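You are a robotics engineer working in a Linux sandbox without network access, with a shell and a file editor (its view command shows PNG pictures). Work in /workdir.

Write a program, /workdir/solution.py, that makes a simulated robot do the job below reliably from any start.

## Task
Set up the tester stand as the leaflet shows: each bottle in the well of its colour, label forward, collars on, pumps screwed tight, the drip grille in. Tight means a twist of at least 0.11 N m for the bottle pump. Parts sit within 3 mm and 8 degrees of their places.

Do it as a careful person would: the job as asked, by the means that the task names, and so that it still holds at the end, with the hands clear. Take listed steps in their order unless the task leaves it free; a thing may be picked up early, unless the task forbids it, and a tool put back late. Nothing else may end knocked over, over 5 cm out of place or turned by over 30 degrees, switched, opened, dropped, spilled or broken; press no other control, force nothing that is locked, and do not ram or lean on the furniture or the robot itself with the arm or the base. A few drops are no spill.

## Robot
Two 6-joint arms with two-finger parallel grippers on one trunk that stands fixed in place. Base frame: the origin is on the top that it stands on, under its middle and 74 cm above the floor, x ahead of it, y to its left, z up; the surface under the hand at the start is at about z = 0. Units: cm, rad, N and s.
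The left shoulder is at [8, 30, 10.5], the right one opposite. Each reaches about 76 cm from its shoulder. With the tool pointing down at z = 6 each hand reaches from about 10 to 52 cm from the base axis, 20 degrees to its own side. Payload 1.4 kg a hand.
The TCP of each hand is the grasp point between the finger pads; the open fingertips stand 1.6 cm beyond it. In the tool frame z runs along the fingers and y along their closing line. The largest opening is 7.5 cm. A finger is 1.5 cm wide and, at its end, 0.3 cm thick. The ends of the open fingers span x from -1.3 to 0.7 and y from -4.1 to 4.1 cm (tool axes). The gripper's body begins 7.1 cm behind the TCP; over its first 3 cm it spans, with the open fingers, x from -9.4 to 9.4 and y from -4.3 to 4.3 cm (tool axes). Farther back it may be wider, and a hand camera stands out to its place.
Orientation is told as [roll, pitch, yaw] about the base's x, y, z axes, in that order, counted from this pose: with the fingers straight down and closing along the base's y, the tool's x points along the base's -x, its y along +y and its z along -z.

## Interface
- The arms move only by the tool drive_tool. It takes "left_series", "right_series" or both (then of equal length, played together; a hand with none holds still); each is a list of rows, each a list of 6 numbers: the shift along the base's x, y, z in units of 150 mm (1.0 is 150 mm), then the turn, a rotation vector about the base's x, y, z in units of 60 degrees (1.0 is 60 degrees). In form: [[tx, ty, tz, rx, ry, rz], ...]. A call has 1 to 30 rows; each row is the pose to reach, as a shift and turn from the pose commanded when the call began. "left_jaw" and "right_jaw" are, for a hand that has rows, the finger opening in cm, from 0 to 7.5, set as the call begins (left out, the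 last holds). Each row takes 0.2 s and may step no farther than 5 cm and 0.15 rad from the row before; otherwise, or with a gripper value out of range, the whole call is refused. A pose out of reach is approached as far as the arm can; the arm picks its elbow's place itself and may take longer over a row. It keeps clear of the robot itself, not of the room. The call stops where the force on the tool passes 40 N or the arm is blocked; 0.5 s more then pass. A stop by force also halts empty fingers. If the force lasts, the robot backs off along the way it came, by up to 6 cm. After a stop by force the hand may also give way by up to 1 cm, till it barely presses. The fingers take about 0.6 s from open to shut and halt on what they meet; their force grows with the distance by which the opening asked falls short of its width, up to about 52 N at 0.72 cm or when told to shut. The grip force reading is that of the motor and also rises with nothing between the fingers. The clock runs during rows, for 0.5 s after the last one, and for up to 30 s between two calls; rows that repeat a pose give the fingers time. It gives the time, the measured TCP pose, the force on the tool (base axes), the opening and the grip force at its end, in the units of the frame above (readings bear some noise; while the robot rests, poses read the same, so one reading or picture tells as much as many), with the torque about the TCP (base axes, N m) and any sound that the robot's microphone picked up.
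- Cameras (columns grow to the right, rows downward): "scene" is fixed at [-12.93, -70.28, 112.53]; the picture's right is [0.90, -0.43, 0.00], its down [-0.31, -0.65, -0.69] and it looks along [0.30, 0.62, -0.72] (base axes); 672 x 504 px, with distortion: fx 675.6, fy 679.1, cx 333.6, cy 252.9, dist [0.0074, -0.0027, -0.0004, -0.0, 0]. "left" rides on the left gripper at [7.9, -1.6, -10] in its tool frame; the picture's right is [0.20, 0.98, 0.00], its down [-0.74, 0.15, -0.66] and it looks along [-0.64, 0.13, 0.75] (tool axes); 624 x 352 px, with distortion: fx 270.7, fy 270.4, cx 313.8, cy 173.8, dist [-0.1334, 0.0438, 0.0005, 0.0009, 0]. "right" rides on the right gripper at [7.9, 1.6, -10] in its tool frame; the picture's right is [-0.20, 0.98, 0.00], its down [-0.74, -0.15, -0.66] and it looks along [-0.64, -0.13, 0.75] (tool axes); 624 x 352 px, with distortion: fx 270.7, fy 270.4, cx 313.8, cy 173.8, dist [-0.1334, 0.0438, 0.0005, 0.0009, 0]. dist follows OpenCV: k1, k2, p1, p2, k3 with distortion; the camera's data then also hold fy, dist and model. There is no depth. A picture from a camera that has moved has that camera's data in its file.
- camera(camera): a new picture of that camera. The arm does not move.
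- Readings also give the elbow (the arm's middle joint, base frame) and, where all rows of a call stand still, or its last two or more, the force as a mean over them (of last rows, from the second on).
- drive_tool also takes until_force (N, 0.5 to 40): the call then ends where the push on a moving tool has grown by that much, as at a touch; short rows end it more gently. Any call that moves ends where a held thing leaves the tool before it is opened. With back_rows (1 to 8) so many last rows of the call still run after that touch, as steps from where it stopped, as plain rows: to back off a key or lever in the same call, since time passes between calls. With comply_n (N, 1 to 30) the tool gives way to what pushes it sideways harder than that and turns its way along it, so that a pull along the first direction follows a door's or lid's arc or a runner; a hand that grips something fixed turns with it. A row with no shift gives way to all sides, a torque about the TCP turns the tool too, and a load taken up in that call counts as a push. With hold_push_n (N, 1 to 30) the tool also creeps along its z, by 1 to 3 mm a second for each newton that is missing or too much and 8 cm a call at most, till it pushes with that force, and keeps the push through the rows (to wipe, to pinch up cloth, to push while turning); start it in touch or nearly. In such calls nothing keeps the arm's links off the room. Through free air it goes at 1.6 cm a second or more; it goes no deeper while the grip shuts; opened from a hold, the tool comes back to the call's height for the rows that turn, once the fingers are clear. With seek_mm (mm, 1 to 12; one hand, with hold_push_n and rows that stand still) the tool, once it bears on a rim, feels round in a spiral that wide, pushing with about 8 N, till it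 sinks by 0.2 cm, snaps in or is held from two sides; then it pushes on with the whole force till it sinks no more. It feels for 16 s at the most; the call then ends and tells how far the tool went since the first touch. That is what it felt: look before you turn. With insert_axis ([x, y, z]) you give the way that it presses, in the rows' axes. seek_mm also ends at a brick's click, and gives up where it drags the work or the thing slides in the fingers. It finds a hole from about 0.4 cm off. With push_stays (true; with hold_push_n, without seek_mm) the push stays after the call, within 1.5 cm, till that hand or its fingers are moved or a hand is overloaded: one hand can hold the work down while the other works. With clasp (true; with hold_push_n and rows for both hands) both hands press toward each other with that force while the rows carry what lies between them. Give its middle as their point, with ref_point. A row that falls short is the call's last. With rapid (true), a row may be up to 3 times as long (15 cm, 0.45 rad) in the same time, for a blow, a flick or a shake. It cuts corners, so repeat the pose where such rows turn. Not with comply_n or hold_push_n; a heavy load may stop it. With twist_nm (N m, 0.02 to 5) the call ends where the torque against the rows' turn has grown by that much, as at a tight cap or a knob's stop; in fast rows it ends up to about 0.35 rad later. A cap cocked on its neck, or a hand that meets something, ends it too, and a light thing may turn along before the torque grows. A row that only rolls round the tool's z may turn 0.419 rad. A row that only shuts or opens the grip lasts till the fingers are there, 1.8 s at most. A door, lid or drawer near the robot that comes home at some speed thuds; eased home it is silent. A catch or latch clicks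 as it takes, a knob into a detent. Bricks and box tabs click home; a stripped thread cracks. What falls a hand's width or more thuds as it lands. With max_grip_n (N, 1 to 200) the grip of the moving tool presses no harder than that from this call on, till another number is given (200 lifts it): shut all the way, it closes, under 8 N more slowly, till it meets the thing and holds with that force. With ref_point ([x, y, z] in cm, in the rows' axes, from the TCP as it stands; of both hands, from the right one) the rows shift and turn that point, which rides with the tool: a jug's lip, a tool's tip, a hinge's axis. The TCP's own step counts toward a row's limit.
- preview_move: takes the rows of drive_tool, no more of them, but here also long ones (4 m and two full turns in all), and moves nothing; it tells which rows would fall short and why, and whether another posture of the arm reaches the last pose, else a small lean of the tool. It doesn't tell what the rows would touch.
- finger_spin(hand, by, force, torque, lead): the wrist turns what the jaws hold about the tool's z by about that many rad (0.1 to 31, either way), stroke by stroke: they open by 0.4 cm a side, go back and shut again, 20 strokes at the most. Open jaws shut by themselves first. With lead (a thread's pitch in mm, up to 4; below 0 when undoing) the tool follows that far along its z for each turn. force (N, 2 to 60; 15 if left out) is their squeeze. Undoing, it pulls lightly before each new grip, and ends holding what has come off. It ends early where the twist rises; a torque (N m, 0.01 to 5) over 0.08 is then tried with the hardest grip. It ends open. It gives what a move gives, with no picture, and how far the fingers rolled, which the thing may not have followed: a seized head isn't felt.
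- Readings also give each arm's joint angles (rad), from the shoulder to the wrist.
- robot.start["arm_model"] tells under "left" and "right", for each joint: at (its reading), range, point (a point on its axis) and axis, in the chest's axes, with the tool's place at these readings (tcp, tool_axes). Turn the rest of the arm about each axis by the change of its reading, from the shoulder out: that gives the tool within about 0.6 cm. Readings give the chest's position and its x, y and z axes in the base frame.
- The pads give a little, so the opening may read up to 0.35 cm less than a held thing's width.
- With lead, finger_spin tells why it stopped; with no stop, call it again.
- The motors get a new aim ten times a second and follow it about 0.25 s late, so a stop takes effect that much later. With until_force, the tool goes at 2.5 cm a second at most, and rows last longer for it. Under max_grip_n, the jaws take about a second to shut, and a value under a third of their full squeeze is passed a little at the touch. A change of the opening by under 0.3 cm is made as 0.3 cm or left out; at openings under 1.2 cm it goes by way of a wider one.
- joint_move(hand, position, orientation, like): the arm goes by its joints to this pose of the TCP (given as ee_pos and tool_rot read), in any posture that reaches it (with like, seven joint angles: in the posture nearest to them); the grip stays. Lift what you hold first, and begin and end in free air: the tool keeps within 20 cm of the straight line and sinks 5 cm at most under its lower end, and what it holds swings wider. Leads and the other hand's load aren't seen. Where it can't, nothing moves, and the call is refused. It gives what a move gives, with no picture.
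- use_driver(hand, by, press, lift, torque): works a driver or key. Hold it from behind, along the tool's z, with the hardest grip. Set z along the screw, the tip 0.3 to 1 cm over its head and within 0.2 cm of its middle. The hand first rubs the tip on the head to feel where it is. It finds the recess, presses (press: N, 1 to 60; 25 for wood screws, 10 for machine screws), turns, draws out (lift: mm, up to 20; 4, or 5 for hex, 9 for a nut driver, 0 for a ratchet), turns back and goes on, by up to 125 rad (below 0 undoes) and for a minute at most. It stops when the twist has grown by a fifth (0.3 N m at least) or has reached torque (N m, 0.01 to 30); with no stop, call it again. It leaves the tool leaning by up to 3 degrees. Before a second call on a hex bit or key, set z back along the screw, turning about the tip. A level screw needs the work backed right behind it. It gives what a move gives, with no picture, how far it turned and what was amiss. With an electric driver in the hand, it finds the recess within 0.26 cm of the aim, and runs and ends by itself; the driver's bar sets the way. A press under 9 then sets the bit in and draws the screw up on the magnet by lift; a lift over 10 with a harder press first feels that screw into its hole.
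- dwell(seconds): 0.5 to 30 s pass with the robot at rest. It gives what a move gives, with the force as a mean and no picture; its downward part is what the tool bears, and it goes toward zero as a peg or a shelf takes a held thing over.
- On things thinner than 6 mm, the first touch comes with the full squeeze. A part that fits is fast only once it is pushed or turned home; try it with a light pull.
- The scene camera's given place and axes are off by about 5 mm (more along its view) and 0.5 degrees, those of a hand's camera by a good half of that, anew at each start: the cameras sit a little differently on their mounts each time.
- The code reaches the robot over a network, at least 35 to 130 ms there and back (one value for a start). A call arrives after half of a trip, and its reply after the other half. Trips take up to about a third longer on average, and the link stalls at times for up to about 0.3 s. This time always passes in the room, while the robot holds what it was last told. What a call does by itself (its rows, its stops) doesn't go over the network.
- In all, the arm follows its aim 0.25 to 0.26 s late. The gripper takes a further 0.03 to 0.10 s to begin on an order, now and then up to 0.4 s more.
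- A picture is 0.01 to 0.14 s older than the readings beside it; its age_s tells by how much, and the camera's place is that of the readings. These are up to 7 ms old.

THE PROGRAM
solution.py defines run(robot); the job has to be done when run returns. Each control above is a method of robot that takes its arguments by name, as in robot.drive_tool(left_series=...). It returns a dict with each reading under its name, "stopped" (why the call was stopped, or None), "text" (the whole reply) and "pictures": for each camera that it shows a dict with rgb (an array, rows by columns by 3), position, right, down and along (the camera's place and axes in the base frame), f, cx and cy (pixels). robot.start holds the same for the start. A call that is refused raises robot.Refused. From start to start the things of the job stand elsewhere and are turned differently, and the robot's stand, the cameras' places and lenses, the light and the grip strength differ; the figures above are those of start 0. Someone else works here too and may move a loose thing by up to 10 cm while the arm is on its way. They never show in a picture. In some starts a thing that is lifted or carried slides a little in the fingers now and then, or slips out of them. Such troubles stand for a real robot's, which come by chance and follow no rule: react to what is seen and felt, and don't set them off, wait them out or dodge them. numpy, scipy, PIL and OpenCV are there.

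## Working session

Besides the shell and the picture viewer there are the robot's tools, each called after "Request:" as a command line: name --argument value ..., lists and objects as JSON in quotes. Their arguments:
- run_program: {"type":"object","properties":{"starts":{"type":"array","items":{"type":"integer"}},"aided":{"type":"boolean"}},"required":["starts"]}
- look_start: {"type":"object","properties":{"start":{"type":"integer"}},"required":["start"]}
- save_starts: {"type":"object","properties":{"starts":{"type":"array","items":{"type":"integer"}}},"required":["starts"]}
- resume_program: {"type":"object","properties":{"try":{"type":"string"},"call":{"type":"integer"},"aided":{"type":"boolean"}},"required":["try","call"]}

Start 0 reads:
time: 0.0
left_ee_pos: [39.69, 29.48, 11.45]
left_tool_rot: [-0.011, 0.012, 0.003]
left_contact_force: [0.5, 0.5, -1.0]
left_ft_torque: [0.04, 0.02, -0.03]
left_gripper_width: 7.49
left_grip_force: 0.1
left_joint angles: [0.009, 0.438, 0.0, 1.335, 1.381, 1.56, 0.012]
left_elbow: [19.21, 29.9, 34.39]
right_ee_pos: [39.84, -29.57, 12.18]
right_tool_rot: [0.012, 0.019, 0.014]
right_contact_force: [-0.1, -0.2, 0.4]
right_ft_torque: [0.02, 0.0, 0.01]
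right_gripper_width: 7.49
right_grip_force: 0.1
right_joint angles: [0.009, 0.454, 0.0, 1.283, 1.426, 1.559, -0.007]
right_elbow: [19.6, -29.89, 34.2]
chest position: [-0.0, 0.02, 10.5]
chest axes: [[1.0, 0.0, 0.0], [0.0, 1.0, 0.0], [0.0, 0.0, 1.0]]
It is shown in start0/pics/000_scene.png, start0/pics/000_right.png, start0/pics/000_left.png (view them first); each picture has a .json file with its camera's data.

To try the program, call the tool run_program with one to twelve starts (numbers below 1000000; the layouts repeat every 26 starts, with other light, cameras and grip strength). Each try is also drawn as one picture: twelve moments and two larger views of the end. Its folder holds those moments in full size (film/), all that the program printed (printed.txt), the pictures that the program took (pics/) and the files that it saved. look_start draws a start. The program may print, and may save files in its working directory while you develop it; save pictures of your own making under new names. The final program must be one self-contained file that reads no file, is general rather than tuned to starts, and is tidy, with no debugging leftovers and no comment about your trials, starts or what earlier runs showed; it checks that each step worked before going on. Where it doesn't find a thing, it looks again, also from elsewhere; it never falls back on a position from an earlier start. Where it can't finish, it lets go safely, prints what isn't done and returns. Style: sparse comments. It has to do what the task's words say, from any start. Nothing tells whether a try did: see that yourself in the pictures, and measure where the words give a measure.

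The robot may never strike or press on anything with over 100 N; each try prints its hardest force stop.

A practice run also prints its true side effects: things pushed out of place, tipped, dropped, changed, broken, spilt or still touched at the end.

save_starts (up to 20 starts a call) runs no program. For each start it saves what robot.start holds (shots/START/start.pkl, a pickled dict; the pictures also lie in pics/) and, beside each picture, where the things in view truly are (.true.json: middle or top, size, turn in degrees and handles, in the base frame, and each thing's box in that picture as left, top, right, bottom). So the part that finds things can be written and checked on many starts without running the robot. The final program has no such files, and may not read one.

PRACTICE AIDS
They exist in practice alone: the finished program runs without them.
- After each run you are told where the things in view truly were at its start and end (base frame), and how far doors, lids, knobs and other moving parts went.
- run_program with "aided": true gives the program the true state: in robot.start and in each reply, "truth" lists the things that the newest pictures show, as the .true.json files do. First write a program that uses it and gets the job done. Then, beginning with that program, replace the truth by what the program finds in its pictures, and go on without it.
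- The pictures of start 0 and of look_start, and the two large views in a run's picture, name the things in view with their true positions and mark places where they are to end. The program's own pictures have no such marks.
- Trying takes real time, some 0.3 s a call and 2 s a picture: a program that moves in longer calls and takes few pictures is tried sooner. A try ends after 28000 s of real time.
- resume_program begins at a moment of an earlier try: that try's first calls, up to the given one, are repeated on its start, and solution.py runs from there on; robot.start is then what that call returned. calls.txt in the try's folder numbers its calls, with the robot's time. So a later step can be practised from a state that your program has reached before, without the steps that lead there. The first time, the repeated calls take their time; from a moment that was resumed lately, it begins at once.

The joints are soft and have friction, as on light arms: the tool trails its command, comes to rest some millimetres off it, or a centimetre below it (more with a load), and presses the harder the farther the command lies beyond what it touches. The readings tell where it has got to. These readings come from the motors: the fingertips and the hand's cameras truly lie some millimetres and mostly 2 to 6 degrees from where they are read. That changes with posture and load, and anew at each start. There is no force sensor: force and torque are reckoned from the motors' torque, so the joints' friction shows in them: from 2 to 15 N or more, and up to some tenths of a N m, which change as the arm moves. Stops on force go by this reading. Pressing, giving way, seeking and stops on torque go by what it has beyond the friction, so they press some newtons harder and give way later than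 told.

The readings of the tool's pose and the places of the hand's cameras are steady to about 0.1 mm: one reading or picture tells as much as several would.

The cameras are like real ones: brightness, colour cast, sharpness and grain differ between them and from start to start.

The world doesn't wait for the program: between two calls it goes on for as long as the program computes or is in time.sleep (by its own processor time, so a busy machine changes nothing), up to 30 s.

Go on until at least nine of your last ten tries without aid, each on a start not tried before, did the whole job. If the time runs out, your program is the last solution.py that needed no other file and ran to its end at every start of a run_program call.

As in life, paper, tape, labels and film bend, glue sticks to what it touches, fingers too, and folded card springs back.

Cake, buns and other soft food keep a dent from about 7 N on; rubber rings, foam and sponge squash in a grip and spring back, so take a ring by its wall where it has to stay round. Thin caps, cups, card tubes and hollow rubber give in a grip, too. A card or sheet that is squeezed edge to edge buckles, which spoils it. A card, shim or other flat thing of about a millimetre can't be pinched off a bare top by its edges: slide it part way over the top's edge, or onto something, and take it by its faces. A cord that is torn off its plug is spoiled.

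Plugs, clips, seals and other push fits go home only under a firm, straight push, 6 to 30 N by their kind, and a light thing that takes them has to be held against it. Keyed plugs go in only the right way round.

```bash
cd /workdir; ls -laR . | head -50; for f in start0/pics/*.json; do echo $f; cat $f; echo; done; nproc; free -g; python3 -c "import sys, numpy, scipy, cv2, PIL; print(sys.version, numpy.__version__, scipy.__version__, cv2.__version__, PIL.__version__)"
```

```text
.:
total 16
drwxr-xr-x  4 agent agent 4096 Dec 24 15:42 .
drwxr-xr-x 22 root  root  4096 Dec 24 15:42 ..
drwxr-xr-x  2 agent agent 4096 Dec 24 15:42 pics
drwxr-xr-x  3 agent agent 4096 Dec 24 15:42 start0

./pics:
total 8
drwxr-xr-x 2 agent agent 4096 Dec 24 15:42 .
drwxr-xr-x 4 agent agent 4096 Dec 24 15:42 ..

./start0:
total 12
drwxr-xr-x 3 agent agent 4096 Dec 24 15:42 .
drwxr-xr-x 4 agent agent 4096 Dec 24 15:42 ..
drwxr-xr-x 2 agent agent 4096 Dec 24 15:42 pics

./start0/pics:
total 1032
drwxr-xr-x 2 agent agent   4096 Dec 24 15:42 .
drwxr-xr-x 3 agent agent   4096 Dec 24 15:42 ..
-rw-r--r-- 1 agent agent    273 Jan  1  1970 000_left.json
-rw-r--r-- 1 agent agent 325214 Jan  1  1970 000_left.png
-rw-r--r-- 1 agent agent    271 Jan  1  1970 000_right.json
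-rw-r--r-- 1 agent agent 286714 Jan  1  1970 000_right.png
-rw-r--r-- 1 agent agent    275 Jan  1  1970 000_scene.json
-rw-r--r-- 1 agent agent 419484 Jan  1  1970 000_scene.png
start0/pics/000_left.json
{"position": [31.97, 27.88, 21.56], "right": [-0.2065, 0.9784, -0.0071], "down": [0.745, 0.1619, 0.6472], "along": [0.6344, 0.1284, -0.7623], "f": 270.7, "cx": 313.8, "cy": 173.8, "fy": 270.4, "dist": [-0.1334, 0.0438, 0.0005, 0.0009, 0], "model": "radial", "age_s": 0.125}
start0/pics/000_right.json
{"position": [32.19, -28.27, 22.3], "right": [0.1887, 0.982, 0.0087], "down": [0.7534, -0.1504, 0.6402], "along": [0.63, -0.1142, -0.7681], "f": 270.7, "cx": 313.8, "cy": 173.8, "fy": 270.4, "dist": [-0.1334, 0.0438, 0.0005, 0.0009, 0], "model": "radial", "age_s": 0.133}
start0/pics/000_scene.json
{"position": [-12.93, -70.28, 112.53], "right": [0.9018, -0.4322, 0.0], "down": [-0.3133, -0.6537, -0.6888], "along": [0.2977, 0.6212, -0.7249], "f": 675.6, "cx": 333.6, "cy": 252.9, "fy": 679.1, "dist": [0.0074, -0.0027, -0.0004, -0.0, 0], "model": "radial", "age_s": 0.119}
2
               total        used        free      shared  buff/cache   available
Mem:               3           0           3           0           0           3
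Swap:              0           0           0
3.13.15 (main, Aug  5 2026, 12:25:43) [GCC 15.3.0] 2.3.5 1.16.1 4.12.0 12.3.0
```

View /workdir/start0/pics/000_scene.png

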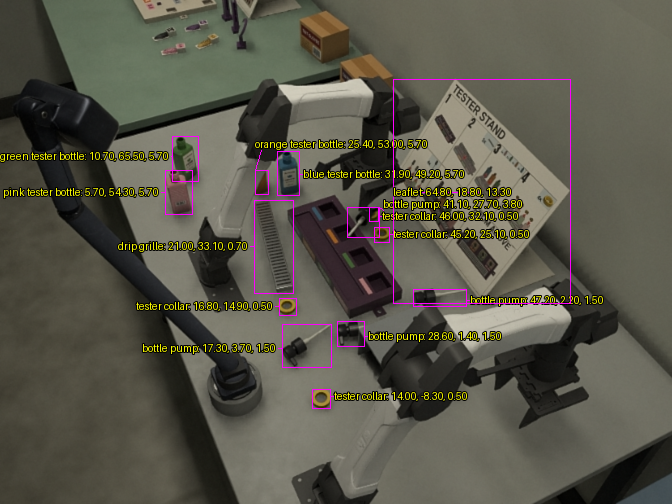

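View /workdir/start0/pics/000_right.png

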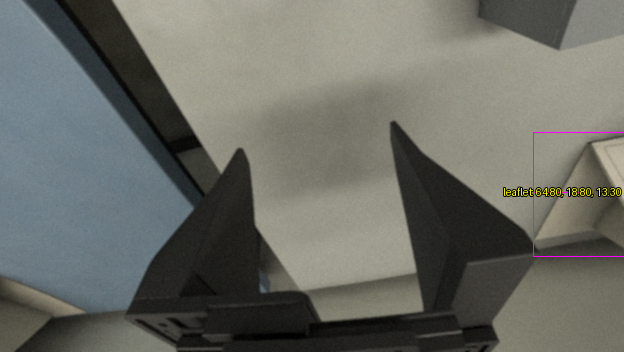

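View /workdir/start0/pics/000_left.png

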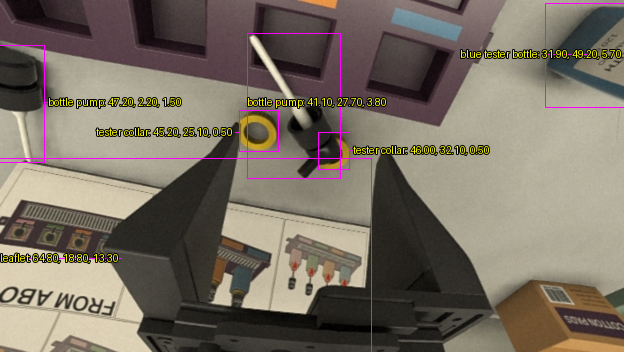

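Request:
save_starts --starts '[0,1,2,3,4,5,6,7,8,9,10,11,12]'

```text
shots/0: start.pkl, pics/000_scene.true.json, pics/000_right.true.json, pics/000_left.true.json
shots/1: start.pkl, pics/000_scene.true.json, pics/000_right.true.json, pics/000_left.true.json
shots/2: start.pkl, pics/000_scene.true.json, pics/000_right.true.json, pics/000_left.true.json
shots/3: start.pkl, pics/000_scene.true.json, pics/000_right.true.json, pics/000_left.true.json
shots/4: start.pkl, pics/000_scene.true.json, pics/000_right.true.json, pics/000_left.true.json
shots/5: start.pkl, pics/000_scene.true.json, pics/000_right.true.json, pics/000_left.true.json
shots/6: start.pkl, pics/000_scene.true.json, pics/000_right.true.json, pics/000_left.true.json
shots/7: start.pkl, pics/000_scene.true.json, pics/000_right.true.json, pics/000_left.true.json
shots/8: start.pkl, pics/000_scene.true.json, pics/000_right.true.json, pics/000_left.true.json
shots/9: start.pkl, pics/000_scene.true.json, pics/000_right.true.json, pics/000_left.true.json
shots/10: start.pkl, pics/000_scene.true.json, pics/000_right.true.json, pics/000_left.true.json
shots/11: start.pkl, pics/000_scene.true.json, pics/000_right.true.json, pics/000_left.true.json
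shots/12: start.pkl, pics/000_scene.true.json, pics/000_right.true.json, pics/000_left.true.json
```

```bash
cd /workdir; ls -R shots | head -30; cat shots/0/pics/*scene*.true.json
```

```text
shots:
0
1
10
11
12
2
3
4
5
6
7
8
9

shots/0:
pics
start.pkl

shots/0/pics:
000_left.json
000_left.png
000_left.true.json
000_right.json
000_right.png
000_right.true.json
000_scene.json
000_scene.png
000_scene.true.json

{"time_s": 0.0, "things": [{"name": "blue tester bottle", "centre": [31.9, 49.2, 5.7], "size": [4.6, 3.6, 11.4], "yaw": -8.0, "tilt": 0, "foot_top_z": [0.0, 11.4], "box": [277, 151, 299, 195]}, {"name": "tester collar", "centre": [45.2, 25.1, 0.5], "size": [3.6, 3.4, 1.0], "yaw": 11.0, "tilt": 0, "foot_top_z": [0.0, 1.0], "box": [374, 227, 389, 242]}, {"name": "orange tester bottle", "centre": [25.4, 53.0, 5.7], "size": [4.6, 3.6, 11.4], "yaw": -94.0, "tilt": 0, "foot_top_z": [0.0, 11.4], "box": [255, 170, 268, 194]}, {"name": "tester collar", "centre": [46.0, 32.1, 0.5], "size": [3.6, 3.4, 1.0], "yaw": 158.0, "tilt": 0, "foot_top_z": [0.0, 1.0], "box": [369, 207, 378, 221]}, {"name": "green tester bottle", "centre": [10.7, 65.5, 5.7], "size": [4.6, 3.6, 11.4], "yaw": 29.0, "tilt": 0, "foot_top_z": [0.0, 11.4], "box": [172, 136, 198, 181]}, {"name": "tester collar", "centre": [14.0, -8.3, 0.5], "size": [3.6, 3.4, 1.0], "yaw": -33.0, "tilt": 0, "foot_top_z": [0.0, 1.0], "box": [312, 389, 330, 408]}, {"name": "pink tester bottle", "centre": [5.7, 54.3, 5.7], "size": [4.6, 3.6, 11.4], "yaw": 173.0, "tilt": 0, "foot_top_z": [0.0, 11.4], "box": [165, 170, 192, 214]}, {"name": "tester collar", "centre": [16.8, 14.9, 0.5], "size": [3.6, 3.4, 1.0], "yaw": -101.0, "tilt": 0, "foot_top_z": [0.0, 1.0], "box": [279, 298, 296, 315]}, {"name": "drip grille", "centre": [21.0, 33.1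, 0.7], "size": [28.0, 3.6, 1.4], "yaw": -101.0, "tilt": 0, "foot_top_z": [0.0, 1.4], "box": [254, 200, 293, 293]}, {"name": "bottle pump", "centre": [47.2, 2.2, 1.5], "size": [3.1, 4.6, 11.4], "yaw": -116.0, "tilt": 93, "foot_top_z": [-0.9, 3.8], "box": [413, 289, 466, 306]}, {"name": "bottle pump", "centre": [41.1, 27.7, 3.8], "size": [3.1, 4.6, 11.4], "yaw": -64.0, "tilt": 100, "foot_top_z": [0.2, 7.4], "box": [347, 207, 379, 237]}, {"name": "bottle pump", "centre": [17.3, 3.7, 1.5], "size": [3.1, 4.6, 11.4], "yaw": -88.0, "tilt": 93, "foot_top_z": [-0.9, 3.8], "box": [282, 324, 331, 367]}, {"name": "bottle pump", "centre": [28.6, 1.4, 1.5], "size": [3.1, 4.6, 11.4], "yaw": -119.0, "tilt": 93, "foot_top_z": [-0.9, 3.8], "box": [337, 321, 364, 346]}, {"name": "leaflet", "centre": [64.8, 18.8, 13.3], "size": [42.0, 19.3, 26.5], "yaw": -91.0, "tilt": 0, "foot_top_z": [0.0, 26.5], "box": [393, 79, 570, 303]}]}
```

Request:
save_starts --starts '[13,14,15,16,17,18,19,20,21,22,23,24,25]'

```text
shots/13: start.pkl, pics/000_scene.true.json, pics/000_right.true.json, pics/000_left.true.json
shots/14: start.pkl, pics/000_scene.true.json, pics/000_right.true.json, pics/000_left.true.json
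shots/15: start.pkl, pics/000_scene.true.json, pics/000_right.true.json, pics/000_left.true.json
shots/16: start.pkl, pics/000_scene.true.json, pics/000_right.true.json, pics/000_left.true.json
shots/17: start.pkl, pics/000_scene.true.json, pics/000_right.true.json, pics/000_left.true.json
shots/18: start.pkl, pics/000_scene.true.json, pics/000_right.true.json, pics/000_left.true.json
shots/19: start.pkl, pics/000_scene.true.json, pics/000_right.true.json, pics/000_left.true.json
shots/20: start.pkl, pics/000_scene.true.json, pics/000_right.true.json, pics/000_left.true.json
shots/21: start.pkl, pics/000_scene.true.json, pics/000_right.true.json, pics/000_left.true.json
shots/22: start.pkl, pics/000_scene.true.json, pics/000_right.true.json, pics/000_left.true.json
shots/23: start.pkl, pics/000_scene.true.json, pics/000_right.true.json, pics/000_left.true.json
shots/24: start.pkl, pics/000_scene.true.json, pics/000_right.true.json, pics/000_left.true.json
shots/25: start.pkl, pics/000_scene.true.json, pics/000_right.true.json, pics/000_left.true.json
```

```bash
cd /workdir; python3 -c "
import pickle
d=pickle.load(open('shots/0/start.pkl','rb'))
for k,v in d.items():
    if k=='pictures':
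        for c,p in v.items(): print(c,{kk:(vv.shape if kk=='rgb' else vv) for kk,vv in p.items()})
    else: print(k, repr(v)[:2500])
"
python3 -c "
from PIL import Image
im=Image.open('/workdir/shots/0/pics/000_scene.png').crop((140,60,580,420)).resize((1320,1080),Image.LANCZOS); im.save('/tmp/a.png')"
```

```text
stopped None
text 'time: 0.0\nleft_ee_pos: [39.69, 29.48, 11.45]\nleft_tool_rot: [-0.011, 0.012, 0.003]\nleft_contact_force: [0.5, 0.5, -1.0]\nleft_ft_torque: [0.04, 0.02, -0.03]\nleft_gripper_width: 7.49\nleft_grip_force: 0.1\nleft_joint angles: [0.009, 0.438, 0.0, 1.335, 1.381, 1.56, 0.012]\nleft_elbow: [19.21, 29.9, 34.39]\nright_ee_pos: [39.84, -29.57, 12.18]\nright_tool_rot: [0.012, 0.019, 0.014]\nright_contact_force: [-0.1, -0.2, 0.4]\nright_ft_torque: [0.02, 0.0, 0.01]\nright_gripper_width: 7.49\nright_grip_force: 0.1\nright_joint angles: [0.009, 0.454, 0.0, 1.283, 1.426, 1.559, -0.007]\nright_elbow: [19.6, -29.89, 34.2]\nchest position: [-0.0, 0.02, 10.5]\nchest axes: [[1.0, 0.0, 0.0], [0.0, 1.0, 0.0], [0.0, 0.0, 1.0]]'
time 0.0
left_ee_pos [39.69, 29.48, 11.45]
left_tool_rot [-0.011, 0.012, 0.003]
left_contact_force [0.5, 0.5, -1.0]
left_ft_torque [0.04, 0.02, -0.03]
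left_gripper_width 7.49
left_grip_force 0.1
left_joint angles [0.009, 0.438, 0.0, 1.335, 1.381, 1.56, 0.012]
left_elbow [19.21, 29.9, 34.39]
right_ee_pos [39.84, -29.57, 12.18]
right_tool_rot [0.012, 0.019, 0.014]
right_contact_force [-0.1, -0.2, 0.4]
right_ft_torque [0.02, 0.0, 0.01]
right_gripper_width 7.49
right_grip_force 0.1
right_joint angles [0.009, 0.454, 0.0, 1.283, 1.426, 1.559, -0.007]
right_elbow [19.6, -29.89, 34.2]
chest position [-0.0, 0.02, 10.5]
chest axes [[1.0, 0.0, 0.0], [0.0, 1.0, 0.0], [0.0, 0.0, 1.0]]
scene {'position': array([-12.93, -70.28, 112.53]), 'right': array([ 0.9018, -0.4322,  0.    ]), 'down': array([-0.3133, -0.6537, -0.6888]), 'along': array([ 0.2977,  0.6212, -0.7249]), 'f': 675.6, 'cx': 333.6, 'cy': 252.9, 'fy': 679.1, 'dist': array([ 0.0074, -0.0027, -0.0004, -0.    ,  0.    ]), 'model': 'radial', 'age_s': 0.119, 'rgb': (504, 672, 3)}
right {'position': array([ 32.19, -28.27,  22.3 ]), 'right': array([0.1887, 0.982 , 0.0087]), 'down': array([ 0.7534, -0.1504,  0.6402]), 'along': array([ 0.63  , -0.1142, -0.7681]), 'f': 270.7, 'cx': 313.8, 'cy': 173.8, 'fy': 270.4, 'dist': array([-0.1334,  0.0438,  0.0005,  0.0009,  0.    ]), 'model': 'radial', 'age_s': 0.133, 'rgb': (352, 624, 3)}
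left {'position': array([31.97, 27.88, 21.56]), 'right': array([-0.2065,  0.9784, -0.0071]), 'down': array([0.745 , 0.1619, 0.6472]), 'along': array([ 0.6344,  0.1284, -0.7623]), 'f': 270.7, 'cx': 313.8, 'cy': 173.8, 'fy': 270.4, 'dist': array([-0.1334,  0.0438,  0.0005,  0.0009,  0.    ]), 'model': 'radial', 'age_s': 0.125, 'rgb': (352, 624, 3)}
arm_model {'left': {'at': [0.0089, 0.43738, 0.0, 1.33448, 1.38125, 1.56085, 0.01239], 'range': [[-2.58309, 3.01942], [-1.53589, 2.05949], [0.0, 0.0], [0.03491, 3.05433], [-1.53589, 1.53589], [0.03491, 3.10669], [-2.05949, 2.05949]], 'point': [[6.0, 30.0, -4.09], [8.0, 29.98, 0.0], [8.0, 29.98, 0.0], [19.18, 29.88, 23.92], [44.39, 29.66, 24.91], [48.25, 29.62, 17.46], [44.26, 29.63, 13.98]], 'axis': [[0.0, 0.0, -1.0], [0.0089, 1.0, 0.0], [0.0, 0.0, 0.0], [0.0089, 1.0, 0.0], [0.0089, 1.0, 0.0], [0.9999, -0.0089, -0.0115], [0.0116, 0.0099, 0.9999]], 'slides': [False, False, False, False, False, False, False], 'tcp': [39.71, 29.48, 0.93], 'tool_axes': [[-0.9999, -0.0035, 0.0117], [-0.0036, 0.9999, -0.0099], [-0.0116, -0.0099, -0.9999]]}, 'right': {'at': [0.0082, 0.45379, 0.0, 1.28229, 1.42558, 1.55875, -0.00646], 'range': [[-2.58309, 3.01942], [-1.53589, 2.05949], [0.0, 0.0], [0.03491, 3.05433], [-1.53589, 1.53589], [0.03491, 3.10669], [-2.05949, 2.05949]], 'point': [[6.0, -30.0, -4.09], [8.0, -29.98, 0.0], [8.0, -29.98, 0.0], [19.57, -29.89, 23.73], [44.72, -29.68, 25.62], [48.53, -29.65, 18.14], [44.51, -29.64, 14.69]], 'axis': [[0.0, 0.0, 1.0], [-0.0082, 1.0, 0.0], [0.0, 0.0, 0.0], [-0.0082, 1.0, 0.0], [-0.0082, 1.0, 0.0], [-0.9998, -0.0082, 0.02], [-0.0201, 0.0119, -0.9997]], 'slides': [False, False, False, False, False, False, False], 'tcp': [39.84, -29.55, 1.68], 'tool_axes': [[-0.9997, -0.0146, 0.0199], [-0.0144, 0.9998, 0.0122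], [-0.0201, 0.0119, -0.9997]]}}
```

View /tmp/a.png

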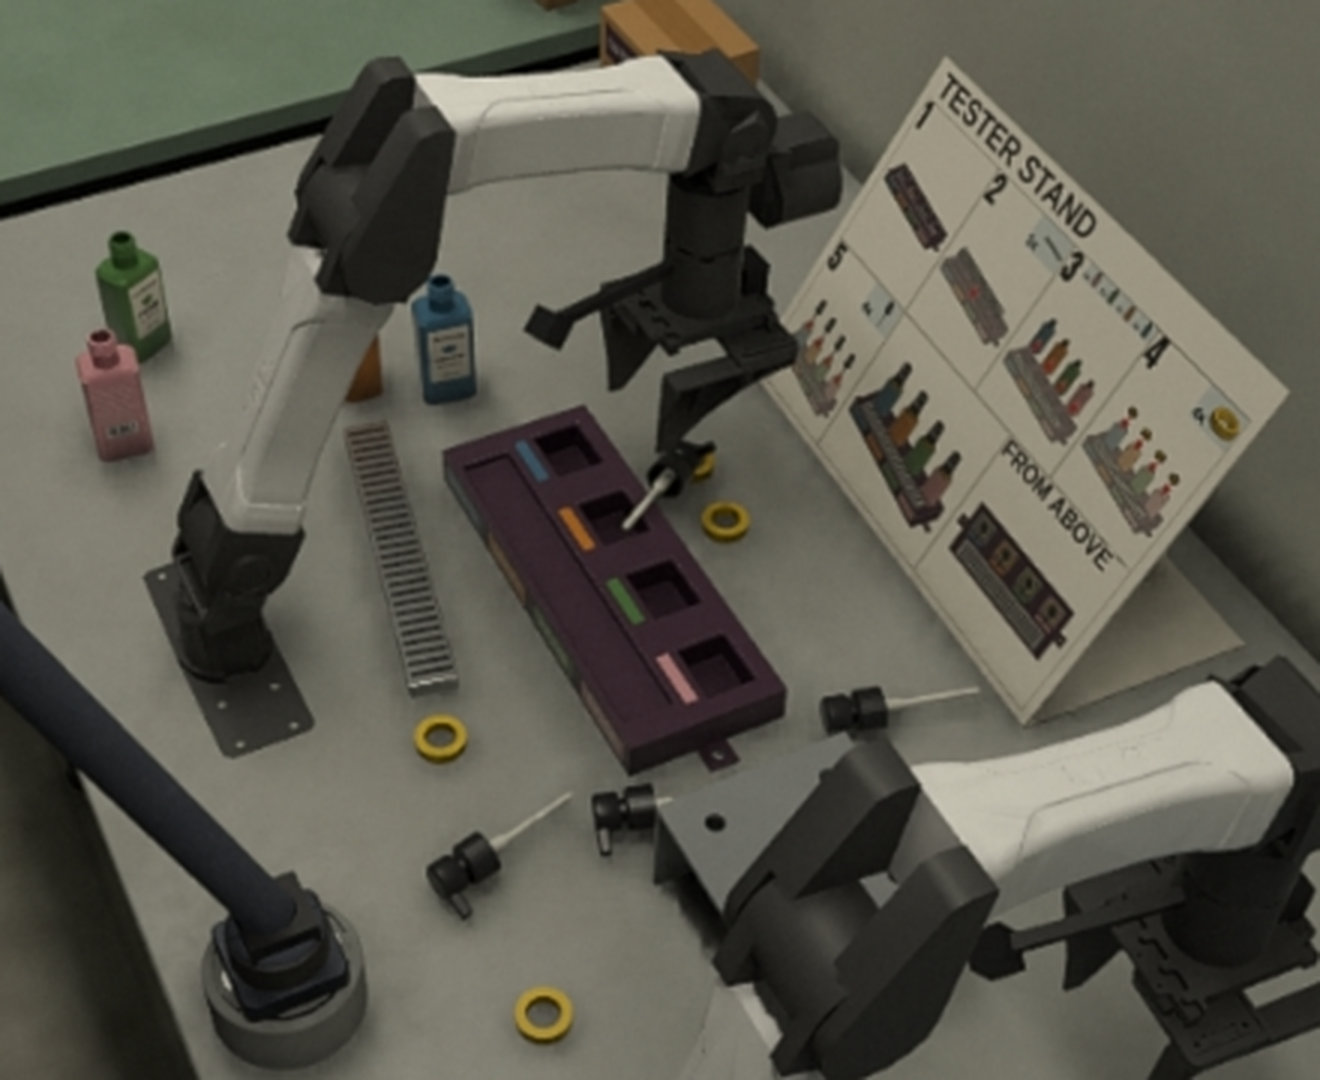

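```bash
cd /workdir; python3 -c "
from PIL import Image, ImageDraw
for k,ss in enumerate([range(1,7),range(7,13)]):
    W=Image.new('RGB',(672*3,504*2))
    for i,s in enumerate(ss):
        im=Image.open(f'shots/{s}/pics/000_scene.png'); ImageDraw.Draw(im).text((5,5),str(s),fill='red'); W.paste(im,((i%3)*672,(i//3)*504))
    W.save(f'/tmp/m{k}.png')
"
python3 - <<'E'
import json,glob,pickle
for s in range(26):
    d=pickle.load(open(f'/workdir/shots/{s}/start.pkl','rb'))
    T={}
    for c in ['scene','left','right']:
        for t in json.load(open(f'/workdir/shots/{s}/pics/000_{c}.true.json'))['things']:
            T[(t['name'],tuple(t['centre']))]=t
    print(s,'cam',d['pictures']['scene']['position'],'L',d['left_ee_pos'])
    for nm in ['bottle','collar','grille','pump','leaflet']:
        L=[t for t in T.values() if t['name'].endswith(nm)]
        if s<26: print('   ',nm,' '.join('(%s%.0f,%.0f%s y%d%s)'%(t['name'][:3]+' ' if nm=='bottle' else '',t['centre'][0],t['centre'][1],',z%.1f'%t['centre'][2] if nm=='pump' and t['centre'][2]!=1.5 else '',t['yaw'],' t%d'%t['tilt'] if t['tilt'] not in (0,93) else '') if nm!='collar' else '(%.0f,%.0f)'%tuple(t['centre'][:2]) for t in L))
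    o=[t for t in T.values() if not any(t['name'].endswith(n) for n in ['bottle','collar','grille','pump','leaflet'])]
    if o: print('   other',o)
E
```

```text
0 cam [-12.93 -70.28 112.53] L [39.69, 29.48, 11.45]
    bottle (blu 32,49 y-8) (ora 25,53 y-94) (gre 11,66 y29) (pin 6,54 y173)
    collar (45,25) (46,32) (14,-8) (17,15)
    grille (21,33 y-101)
    pump (47,2 y-116) (41,28,z3.8 y-64 t100) (17,4 y-88) (29,1 y-119)
    leaflet (65,19 y-91)
1 cam [  8.37 -43.55  85.52] L [39.78, 29.43, 11.5]
    bottle (blu 28,56 y-55) (ora 15,58 y70) (gre 44,53 y-60) (pin 39,62 y78)
    collar (18,30) (39,2) (44,0) (18,20)
    grille (34,46 y-5)
    pump (47,18 y-29) (45,2 y76) (17,15 y92) (18,-4 y177)
    leaflet (65,13 y-90)
2 cam [ 12.31 -96.79  84.53] L [39.78, 29.38, 11.45]
    bottle (blu 54,6 y-66) (ora 26,-3 y-154) (gre 20,20 y-43) (pin 46,13 y84)
    collar (46,-29) (40,-4) (46,-37) (18,-27)
    grille (21,8 y-5)
    pump (15,-45 y-5) (45,-56 y108) (36,-68 y87) (28,-45 y-112)
    leaflet (66,-32 y-90)
   other [{'name': 'sealed cotton pads carton', 'centre': [68.0, 27.0, 4.5], 'size': [13.0, 10.0, 9.0], 'yaw': -89.0, 'tilt': 0, 'foot_top_z': [0.0, 9.0]}, {'name': 'sealed tint gloves carton', 'centre': [68.0, 55.0, 4.5], 'size': [13.0, 10.0, 9.0], 'yaw': -82.0, 'tilt': 0, 'foot_top_z': [0.0, 9.0]}]
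3 cam [-48.44  23.7   89.36] L [29.9, 24.28, 13.2]
    bottle (blu 13,17 y-115) (ora 32,13 y130) (gre 8,-4 y-100) (pin 24,24 y126)
    collar (9,10) (51,-4) (55,-16) (36,-24)
    grille (-13,18 y-31)
    pump (33,-35 y-131) (42,10,z1.3 y27 t90) (36,-26,z2.6 y-122 t106) (41,7,z1.9 y-172 t94)
    leaflet (50,19 y-49)
   other [{'name': 'sealed cotton pads carton', 'centre': [14.8, 60.1, 4.5], 'size': [13.0, 10.0, 9.0], 'yaw': -44.0, 'tilt': 0, 'foot_top_z': [0.0, 9.0]}]
4 cam [-16.15  -5.77 111.45] L [39.75, 29.41, 11.48]
    bottle (blu 41,3 y-67) (ora 33,17 y-69) (gre 42,15 y31) (pin 46,-14 y100)
    collar (44,-7) (24,-10) (16,-17) (43,-66)
    grille (15,5 y-105)
    pump (19,-56 y-106) (20,-64 y147) (18,-38 y-46) (20,-49 y-103)
    leaflet (64,-36 y-90)
   other [{'name': 'sealed cotton pads carton', 'centre': [68.0, 27.0, 4.5], 'size': [13.0, 10.0, 9.0], 'yaw': -89.0, 'tilt': 0, 'foot_top_z': [0.0, 9.0]}, {'name': 'sealed tint gloves carton', 'centre': [68.0, 55.0, 4.5], 'size': [13.0, 10.0, 9.0], 'yaw': -82.0, 'tilt': 0, 'foot_top_z': [0.0, 9.0]}]
5 cam [-12.18 -65.54 114.  ] L [39.77, 29.42, 11.43]
    bottle (blu 54,49 y70) (ora 49,38 y66) (gre 33,38 y111) (pin 48,9 y145)
    collar (23,8) (16,13) (48,-1) (12,3)
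    grille (16,47 y-98)
    pump (36,-2,z4.3 y23 t107) (19,-16 y97) (49,30,z1.6 y4 t94) (16,-8 y-123)
    leaflet (65,1 y-86)
6 cam [ 24.06 181.95 102.67] L [39.77, 29.46, 11.67]
    bottle (blu 65,16 y-126) (ora 63,43 y72) (gre 67,36 y6) (pin 31,34 y-124)
    collar (24,40) (15,24) (38,-1)
    grille (53,50 y-155)
    pump (42,4 y105) (54,8,z1.6 y-29 t94) (29,15 y-81) (13,12 y103)
    leaflet (56,-13 y-126)
7 cam [-64.71 -38.13  83.51] L [39.76, 29.43, 11.81]
    bottle (blu 70,36 y-48) (ora 33,20 y104) (gre 62,18 y-58) (pin 67,28 y-168)
    collar (59,31) (14,18) (56,9)
    grille (43,44 y74)
    pump (36,-9 y-29) (26,12 y-79) (24,4 y-7) (33,-4,z1.2 y-51 t78)
    leaflet (58,-11 y-135)
8 cam [-31.99  60.04 121.18] L [39.79, 29.4, 11.42]
    bottle (blu 58,31 y-41) (ora 20,26 y-81) (gre 47,6 y-121) (pin 18,19 y-147)
    collar (25,1) (22,-29) (12,6) (12,-4)
    grille (35,32 y-76)
    pump (15,-15 y111) (27,-23 y-14) (43,-39 y-122) (32,-28 y100)
    leaflet (63,-3 y-84)
   other [{'name': 'sealed cotton pads carton', 'centre': [68.0, 47.0, 4.5], 'size': [13.0, 10.0, 9.0], 'yaw': -89.0, 'tilt': 0, 'foot_top_z': [0.0, 9.0]}]
9 cam [-17.81  42.81  88.96] L [39.76, 29.49, 11.46]
    bottle (blu 34,32 y-121) (ora 46,11 y-59) (gre 32,11 y102) (pin 42,-9 y-98)
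    collar (48,-12) (45,-1) (38,-36) (18,-36)
    grille (18,11 y68)
    pump (21,-24 y149) (23,-35 y-142) (47,-47 y-63) (32,-39,z1.9 y-63)
    leaflet (64,-26 y-90)
   other [{'name': 'sealed cotton pads carton', 'centre': [68.0, 37.0, 4.5], 'size': [13.0, 10.0, 9.0], 'yaw': -89.0, 'tilt': 0, 'foot_top_z': [0.0, 9.0]}]
10 cam [-41.26  88.53 158.25] L [25.21, 48.23, 11.4]
    bottle (blu 50,31 y-146) (ora 51,52 y79) (gre 30,34 y-65) (pin 43,1 y81)
    collar (30,47) (14,11) (44,-6) (41,-12)
    grille (18,39 y79)
    pump (16,-20 y-10) (36,-22 y-14) (22,-8,z1.6 y12) (31,-12 y73)
    leaflet (59,-6 y-94)
   other [{'name': 'sealed cotton pads carton', 'centre': [63.0, 62.0, 4.5], 'size': [13.0, 10.0, 9.0], 'yaw': -89.0, 'tilt': 0, 'foot_top_z': [0.0, 9.0]}]
11 cam [  4.23  16.15 110.42] L [39.82, 29.49, 10.77]
    bottle (blu 44,2 y125) (ora 44,30 y-80) (gre 51,34 y2) (pin 35,19 y80)
    collar (-2,-19) (37,6) (20,-27) (44,-7)
    grille (22,35 y94)
    pump (31,-25 y94) (44,-9,z4.0 y-169 t123) (14,-8 y46) (43,-28 y-44)
    leaflet (60,-6 y-88)
   other [{'name': 'sealed cotton pads carton', 'centre': [63.0, 47.0, 4.5], 'size': [13.0, 10.0, 9.0], 'yaw': -89.0, 'tilt': 0, 'foot_top_z': [0.0, 9.0]}]
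12 cam [ 11.1  -71.58  90.73] L [39.72, 29.45, 11.42]
    bottle (blu 26,9 y9) (ora 34,16 y-2) (gre 44,14 y-153) (pin 14,0 y177)
    collar (47,-6) (13,-53) (13,-23)
    grille (29,37 y64)
    pump (47,-28 y163) (38,-32,z1.9 y101) (23,-27 y153) (45,-36,z1.6 y-138 t90)
    leaflet (66,-22 y-89)
   other [{'name': 'sealed cotton pads carton', 'centre': [68.0, 42.0, 4.5], 'size': [13.0, 10.0, 9.0], 'yaw': -89.0, 'tilt': 0, 'foot_top_z': [0.0, 9.0]}]
13 cam [-27.75  20.23  74.17] L [39.77, 29.5, 11.47]
    bottle (blu 15,18 y-103) (ora 27,-5 y94) (gre 21,-0 y174) (pin 35,17 y-167)
    collar (12,9) (41,7) (46,-5) (32,-35)
    grille (15,-24 y133)
    pump (38,-39 y65) (54,1,z2.2 y-139 t94) (47,-31 y25)
    leaflet (64,5 y-49)
   other [{'name': 'sealed cotton pads carton', 'centre': [29.0, 46.0, 4.5], 'size': [13.0, 10.0, 9.0], 'yaw': -44.0, 'tilt': 0, 'foot_top_z': [0.0, 9.0]}]
14 cam [-28.41 -96.11 102.87] L [39.81, 29.49, 11.88]
    bottle (blu 51,20 y-118) (ora 48,-5 y147) (gre 48,-17 y94) (pin 27,14 y23)
    collar (5,-8) (41,9) (22,-6) (25,-60)
    grille (26,23 y-2)
    pump (19,-21 y129) (26,-26 y-28) (48,-38 y-82) (16,-45 y87)
    leaflet (63,-15 y-92)
   other [{'name': 'sealed cotton pads carton', 'centre': [68.0, 37.0, 4.5], 'size': [13.0, 10.0, 9.0], 'yaw': -89.0, 'tilt': 0, 'foot_top_z': [0.0, 9.0]}]
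15 cam [-14.7  -28.16 141.73] L [39.77, 29.48, 11.61]
    bottle (blu 55,0 y-8) (ora 36,9 y-50) (gre 45,21 y137) (pin 13,4 y-72)
    collar (28,3) (46,-37) (47,-17) (10,-3)
    grille (20,13 y-84)
    pump (20,-45 y-11) (17,-27 y-28) (13,-40 y5) (46,-24 y-32)
    leaflet (63,-27 y-86)
   other [{'name': 'sealed cotton pads carton', 'centre': [68.0, 37.0, 4.5], 'size': [13.0, 10.0, 9.0], 'yaw': -89.0, 'tilt': 0, 'foot_top_z': [0.0, 9.0]}]
16 cam [ 64.71 126.98 160.61] L [39.8, 29.42, 11.62]
    bottle (blu 79,40 y15) (ora 79,14 y-177) (gre 71,23 y112) (pin 62,33 y-3)
    collar (22,30) (32,28) (57,8) (46,6)
    grille (47,53 y43)
    pump (31,27 y59) (55,8,z1.9 y-46 t94) (5,11 y92) (29,-2 y9)
    leaflet (53,-16 y-138)
17 cam [-4.18 45.89 87.1 ] L [39.74, 29.49, 11.4]
    bottle (blu 48,3 y152) (ora 37,-2 y-136) (gre 31,10 y39) (pin 12,-14 y4)
    collar (44,-27) (46,-35) (46,-41) (7,-63)
    grille (21,5 y-87)
    pump (21,-37 y142) (24,-46 y162) (40,-51 y-133) (21,-62 y-43)
    leaflet (63,-26 y-90)
   other [{'name': 'sealed cotton pads carton', 'centre': [68.0, 27.0, 4.5], 'size': [13.0, 10.0, 9.0], 'yaw': -89.0, 'tilt': 0, 'foot_top_z': [0.0, 9.0]}, {'name': 'sealed tint gloves carton', 'centre': [68.0, 55.0, 4.5], 'size': [13.0, 10.0, 9.0], 'yaw': -82.0, 'tilt': 0, 'foot_top_z': [0.0, 9.0]}]
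18 cam [-19.29 -39.19  87.03] L [18.7, 63.02, 10.92]
    bottle (blu 49,33 y-17) (ora 47,63 y145) (gre 47,45 y48) (pin 32,64 y115)
    collar (20,28) (22,42) (39,1) (51,-4)
    grille (16,58 y140)
    pump (22,14 y153) (50,14,z1.6 y-4 t94) (20,-21 y173) (48,-4 y-8)
    leaflet 
19 cam [-60.79  78.92 126.67] L [39.6, 29.37, 11.79]
    bottle (blu 61,25 y-84) (ora 14,21 y-169) (pin 46,25 y141)
    collar (45,18) (47,0) (42,-29)
    grille (22,20 y86)
    pump (24,-11 y-169) (20,-19 y135) (16,-36 y72) (46,-30 y1)
    leaflet (64,-7 y-88)
   other [{'name': 'sealed cotton pads carton', 'centre': [68.0, 47.0, 4.5], 'size': [13.0, 10.0, 9.0], 'yaw': -89.0, 'tilt': 0, 'foot_top_z': [0.0, 9.0]}]
20 cam [-24.85 -54.99 117.92] L [39.84, 29.42, 11.47]
    bottle (blu 47,27 y148) (ora 29,40 y109) (gre 46,18 y-38) (pin 25,58 y6)
    collar (14,20) (43,10) (31,-8) (15,13)
    grille (14,40 y-90)
    pump (18,0 y-104) (47,17 y-16) (49,-2 y128) (14,-14 y76)
    leaflet (64,10 y-95)
21 cam [ -7.52  11.54 142.81] L [39.71, 29.42, 11.37]
    bottle (blu 34,19 y-35) (ora 46,-6 y-145) (gre 46,3 y-132) (pin 44,22 y-161)
    collar (26,-26) (48,15) (9,-10) (41,-29)
    grille (24,28 y-93)
    pump (43,3,z2.3 y-22 t101) (48,-34 y-39) (26,-27,z4.0 y-171 t123) (21,-21 y-149)
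    leaflet (64,-12 y-87)
   other [{'name': 'sealed cotton pads carton', 'centre': [68.0, 47.0, 4.5], 'size': [13.0, 10.0, 9.0], 'yaw': -89.0, 'tilt': 0, 'foot_top_z': [0.0, 9.0]}]
22 cam [11.37 40.3  96.39] L [39.72, 29.44, 12.0]
    bottle (blu 40,22 y-71) (ora 37,10 y-62) (gre 51,0 y112) (pin 41,-2 y175)
    collar (17,-36) (22,-9) (22,-19) (50,-26)
    grille (21,11 y88)
    pump (54,-14,z1.3 y-20 t90) (51,-18,z1.7 y-45 t94) (53,-29,z1.6 y-46 t94)
    leaflet (66,-18 y-92)
   other [{'name': 'sealed cotton pads carton', 'centre': [68.0, 32.0, 4.5], 'size': [13.0, 10.0, 9.0], 'yaw': -89.0, 'tilt': 0, 'foot_top_z': [0.0, 9.0]}, {'name': 'sealed tint gloves carton', 'centre': [68.0, 60.0, 4.5], 'size': [13.0, 10.0, 9.0], 'yaw': -82.0, 'tilt': 0, 'foot_top_z': [0.0, 9.0]}, {'name': 'small mirror', 'centre': [45.5, 72.8, 4.7], 'size': [5.8, 4.1, 9.4], 'yaw': -110.0, 'tilt': 0, 'foot_top_z': [0.0, 9.4]}]
23 cam [-24.62 -39.01  74.83] L [39.73, 29.48, 11.39]
    bottle (blu 14,19 y23) (ora 34,28 y42) (gre 45,29 y-70) (pin 40,46 y-112)
    collar (47,17) (50,-12) (40,-20) (50,2)
    grille (24,31 y-95)
    pump (22,3 y169) (15,-13 y42) (19,-24 y125) (44,-9,z2.2 y-7)
    leaflet (66,-1 y-92)
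   other [{'name': 'sealed cotton pads carton', 'centre': [68.0, 57.0, 4.5], 'size': [13.0, 10.0, 9.0], 'yaw': -89.0, 'tilt': 0, 'foot_top_z': [0.0, 9.0]}]
24 cam [-26.83 -29.82  83.  ] L [39.71, 29.44, 11.5]
    bottle (blu 36,74 y-96) (ora 44,69 y-5) (gre 25,52 y178) (pin 43,52 y132)
    collar (22,5) (22,25) (46,34) (41,2)
    grille (10,52 y101)
    pump (45,7,z1.7 y132 t91) (22,12 y-87) (44,-5 y91) (38,-22 y-85)
    leaflet (66,14 y-90)
25 cam [ -7.06 -43.86  90.06] L [39.75, 29.48, 10.51]
    bottle (blu 38,55 y-176) (ora 55,50 y167) (gre 37,62 y148) (pin 48,18 y157)
    collar (21,26) (47,36) (18,-5) (21,17)
    grille (12,54 y66)
    pump (39,-1,z2.2 y31) (22,15 y18) (24,8 y38) (27,-23 y-147)
    leaflet (64,18 y-93)
```

View /tmp/m0.png

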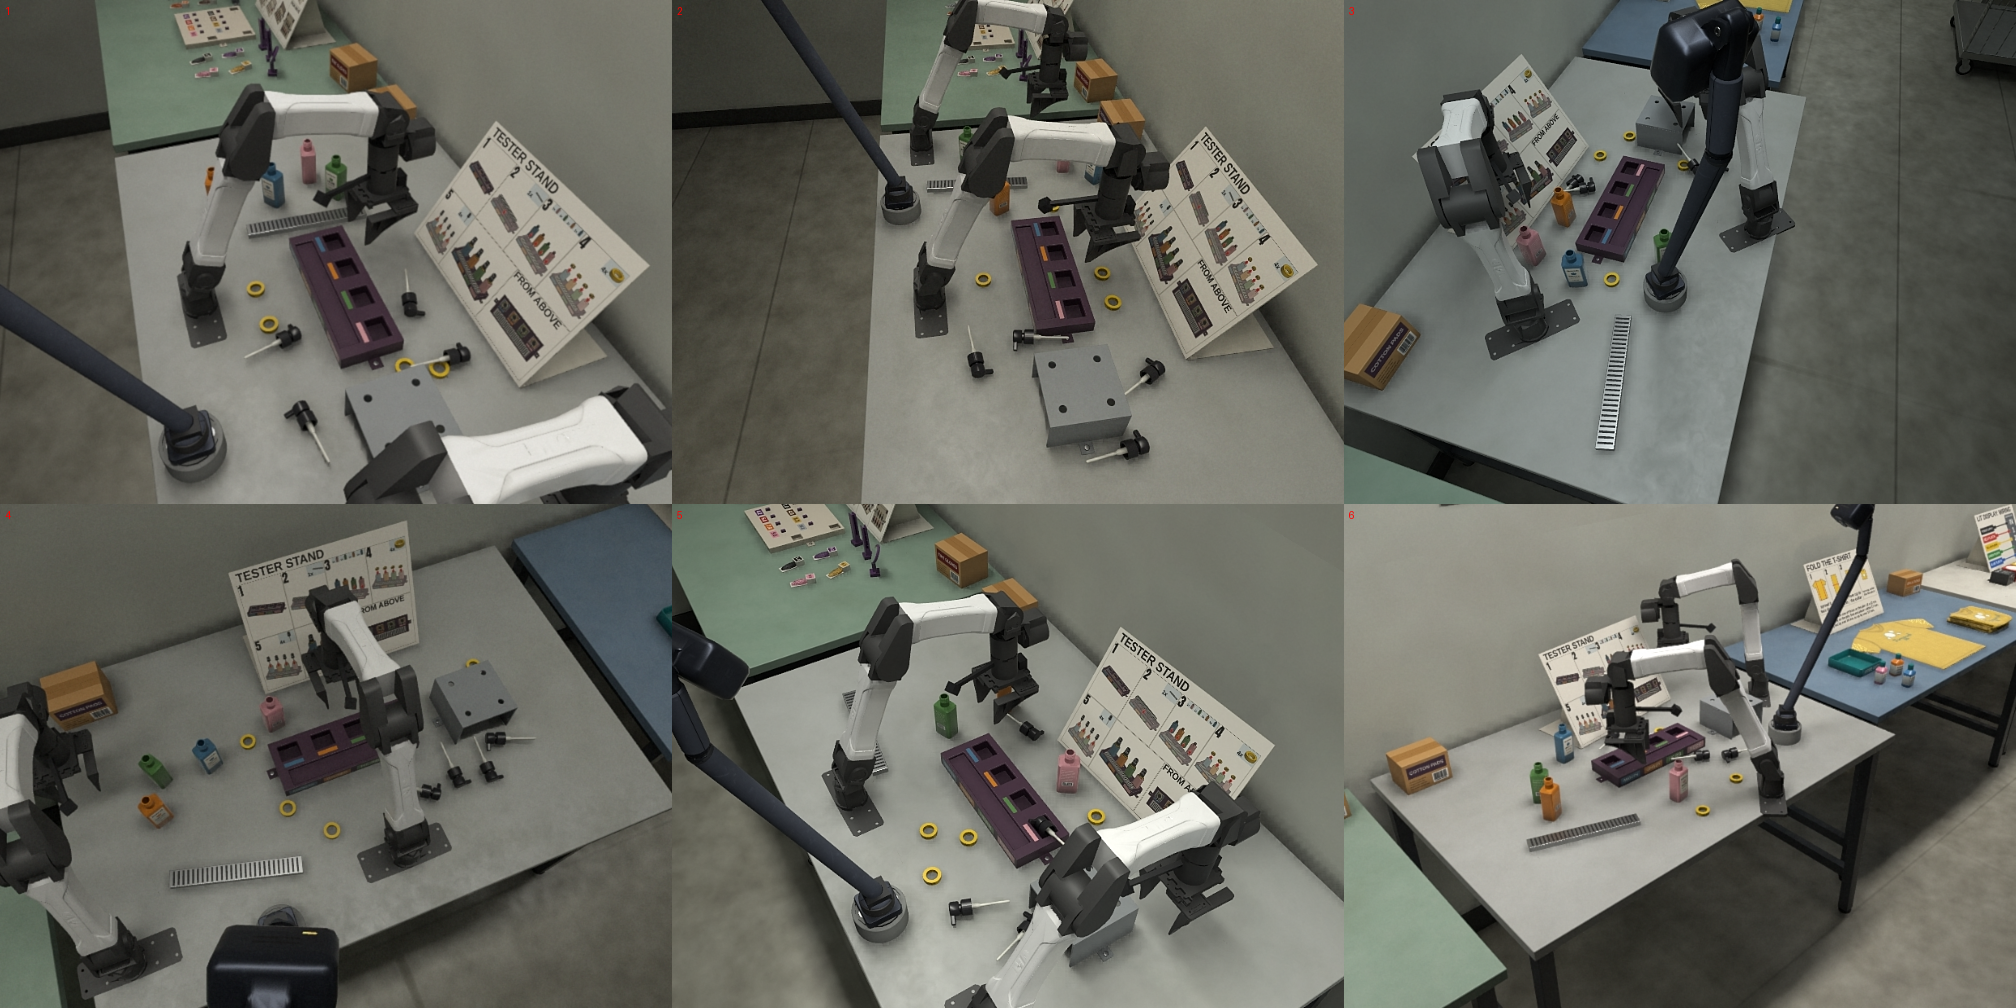

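Request:
look_start --start 4

```text
time: 0.0
left_ee_pos: [39.75, 29.41, 11.48]
left_tool_rot: [-0.012, 0.012, 0.005]
left_contact_force: [-0.9, -1.3, -0.1]
left_ft_torque: [0.0, 0.04, 0.02]
left_gripper_width: 7.49
left_grip_force: 0.0
left_joint angles: [0.01, 0.438, 0.0, 1.33, 1.384, 1.559, 0.016]
left_elbow: [19.2, 29.9, 34.4]
right_ee_pos: [39.83, -29.45, 12.2]
right_tool_rot: [0.01, 0.019, -0.004]
right_contact_force: [-0.4, -0.3, 0.1]
right_ft_torque: [0.01, 0.01, 0.01]
right_gripper_width: 7.49
right_grip_force: 0.0
right_joint angles: [0.009, 0.452, 0.0, 1.283, 1.424, 1.559, 0.014]
right_elbow: [19.5, -29.89, 34.2]
chest position: [0.02, -0.0, 10.53]
chest axes: [[1.0, 0.0, 0.0], [0.0, 1.0, 0.0], [0.0, 0.0, 1.0]]
pictures: runs/003_start4/pics/000_scene.png, runs/003_start4/pics/000_right.png, runs/003_start4/pics/000_left.png
```

```bash
cd /workdir; python3 -c "
from PIL import Image, ImageDraw
W=Image.new('RGB',(448*4,336*3))
for i,s in enumerate([7,8,10,11,13,16,18,21,22,23,24,25]):
    im=Image.open(f'shots/{s}/pics/000_scene.png').resize((448,336),Image.LANCZOS); ImageDraw.Draw(im).text((5,5),str(s),fill='red'); W.paste(im,((i%4)*448,(i//4)*336))
W.save(f'/tmp/m1.png')
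"; ls pics
```

```text
(no output)
```

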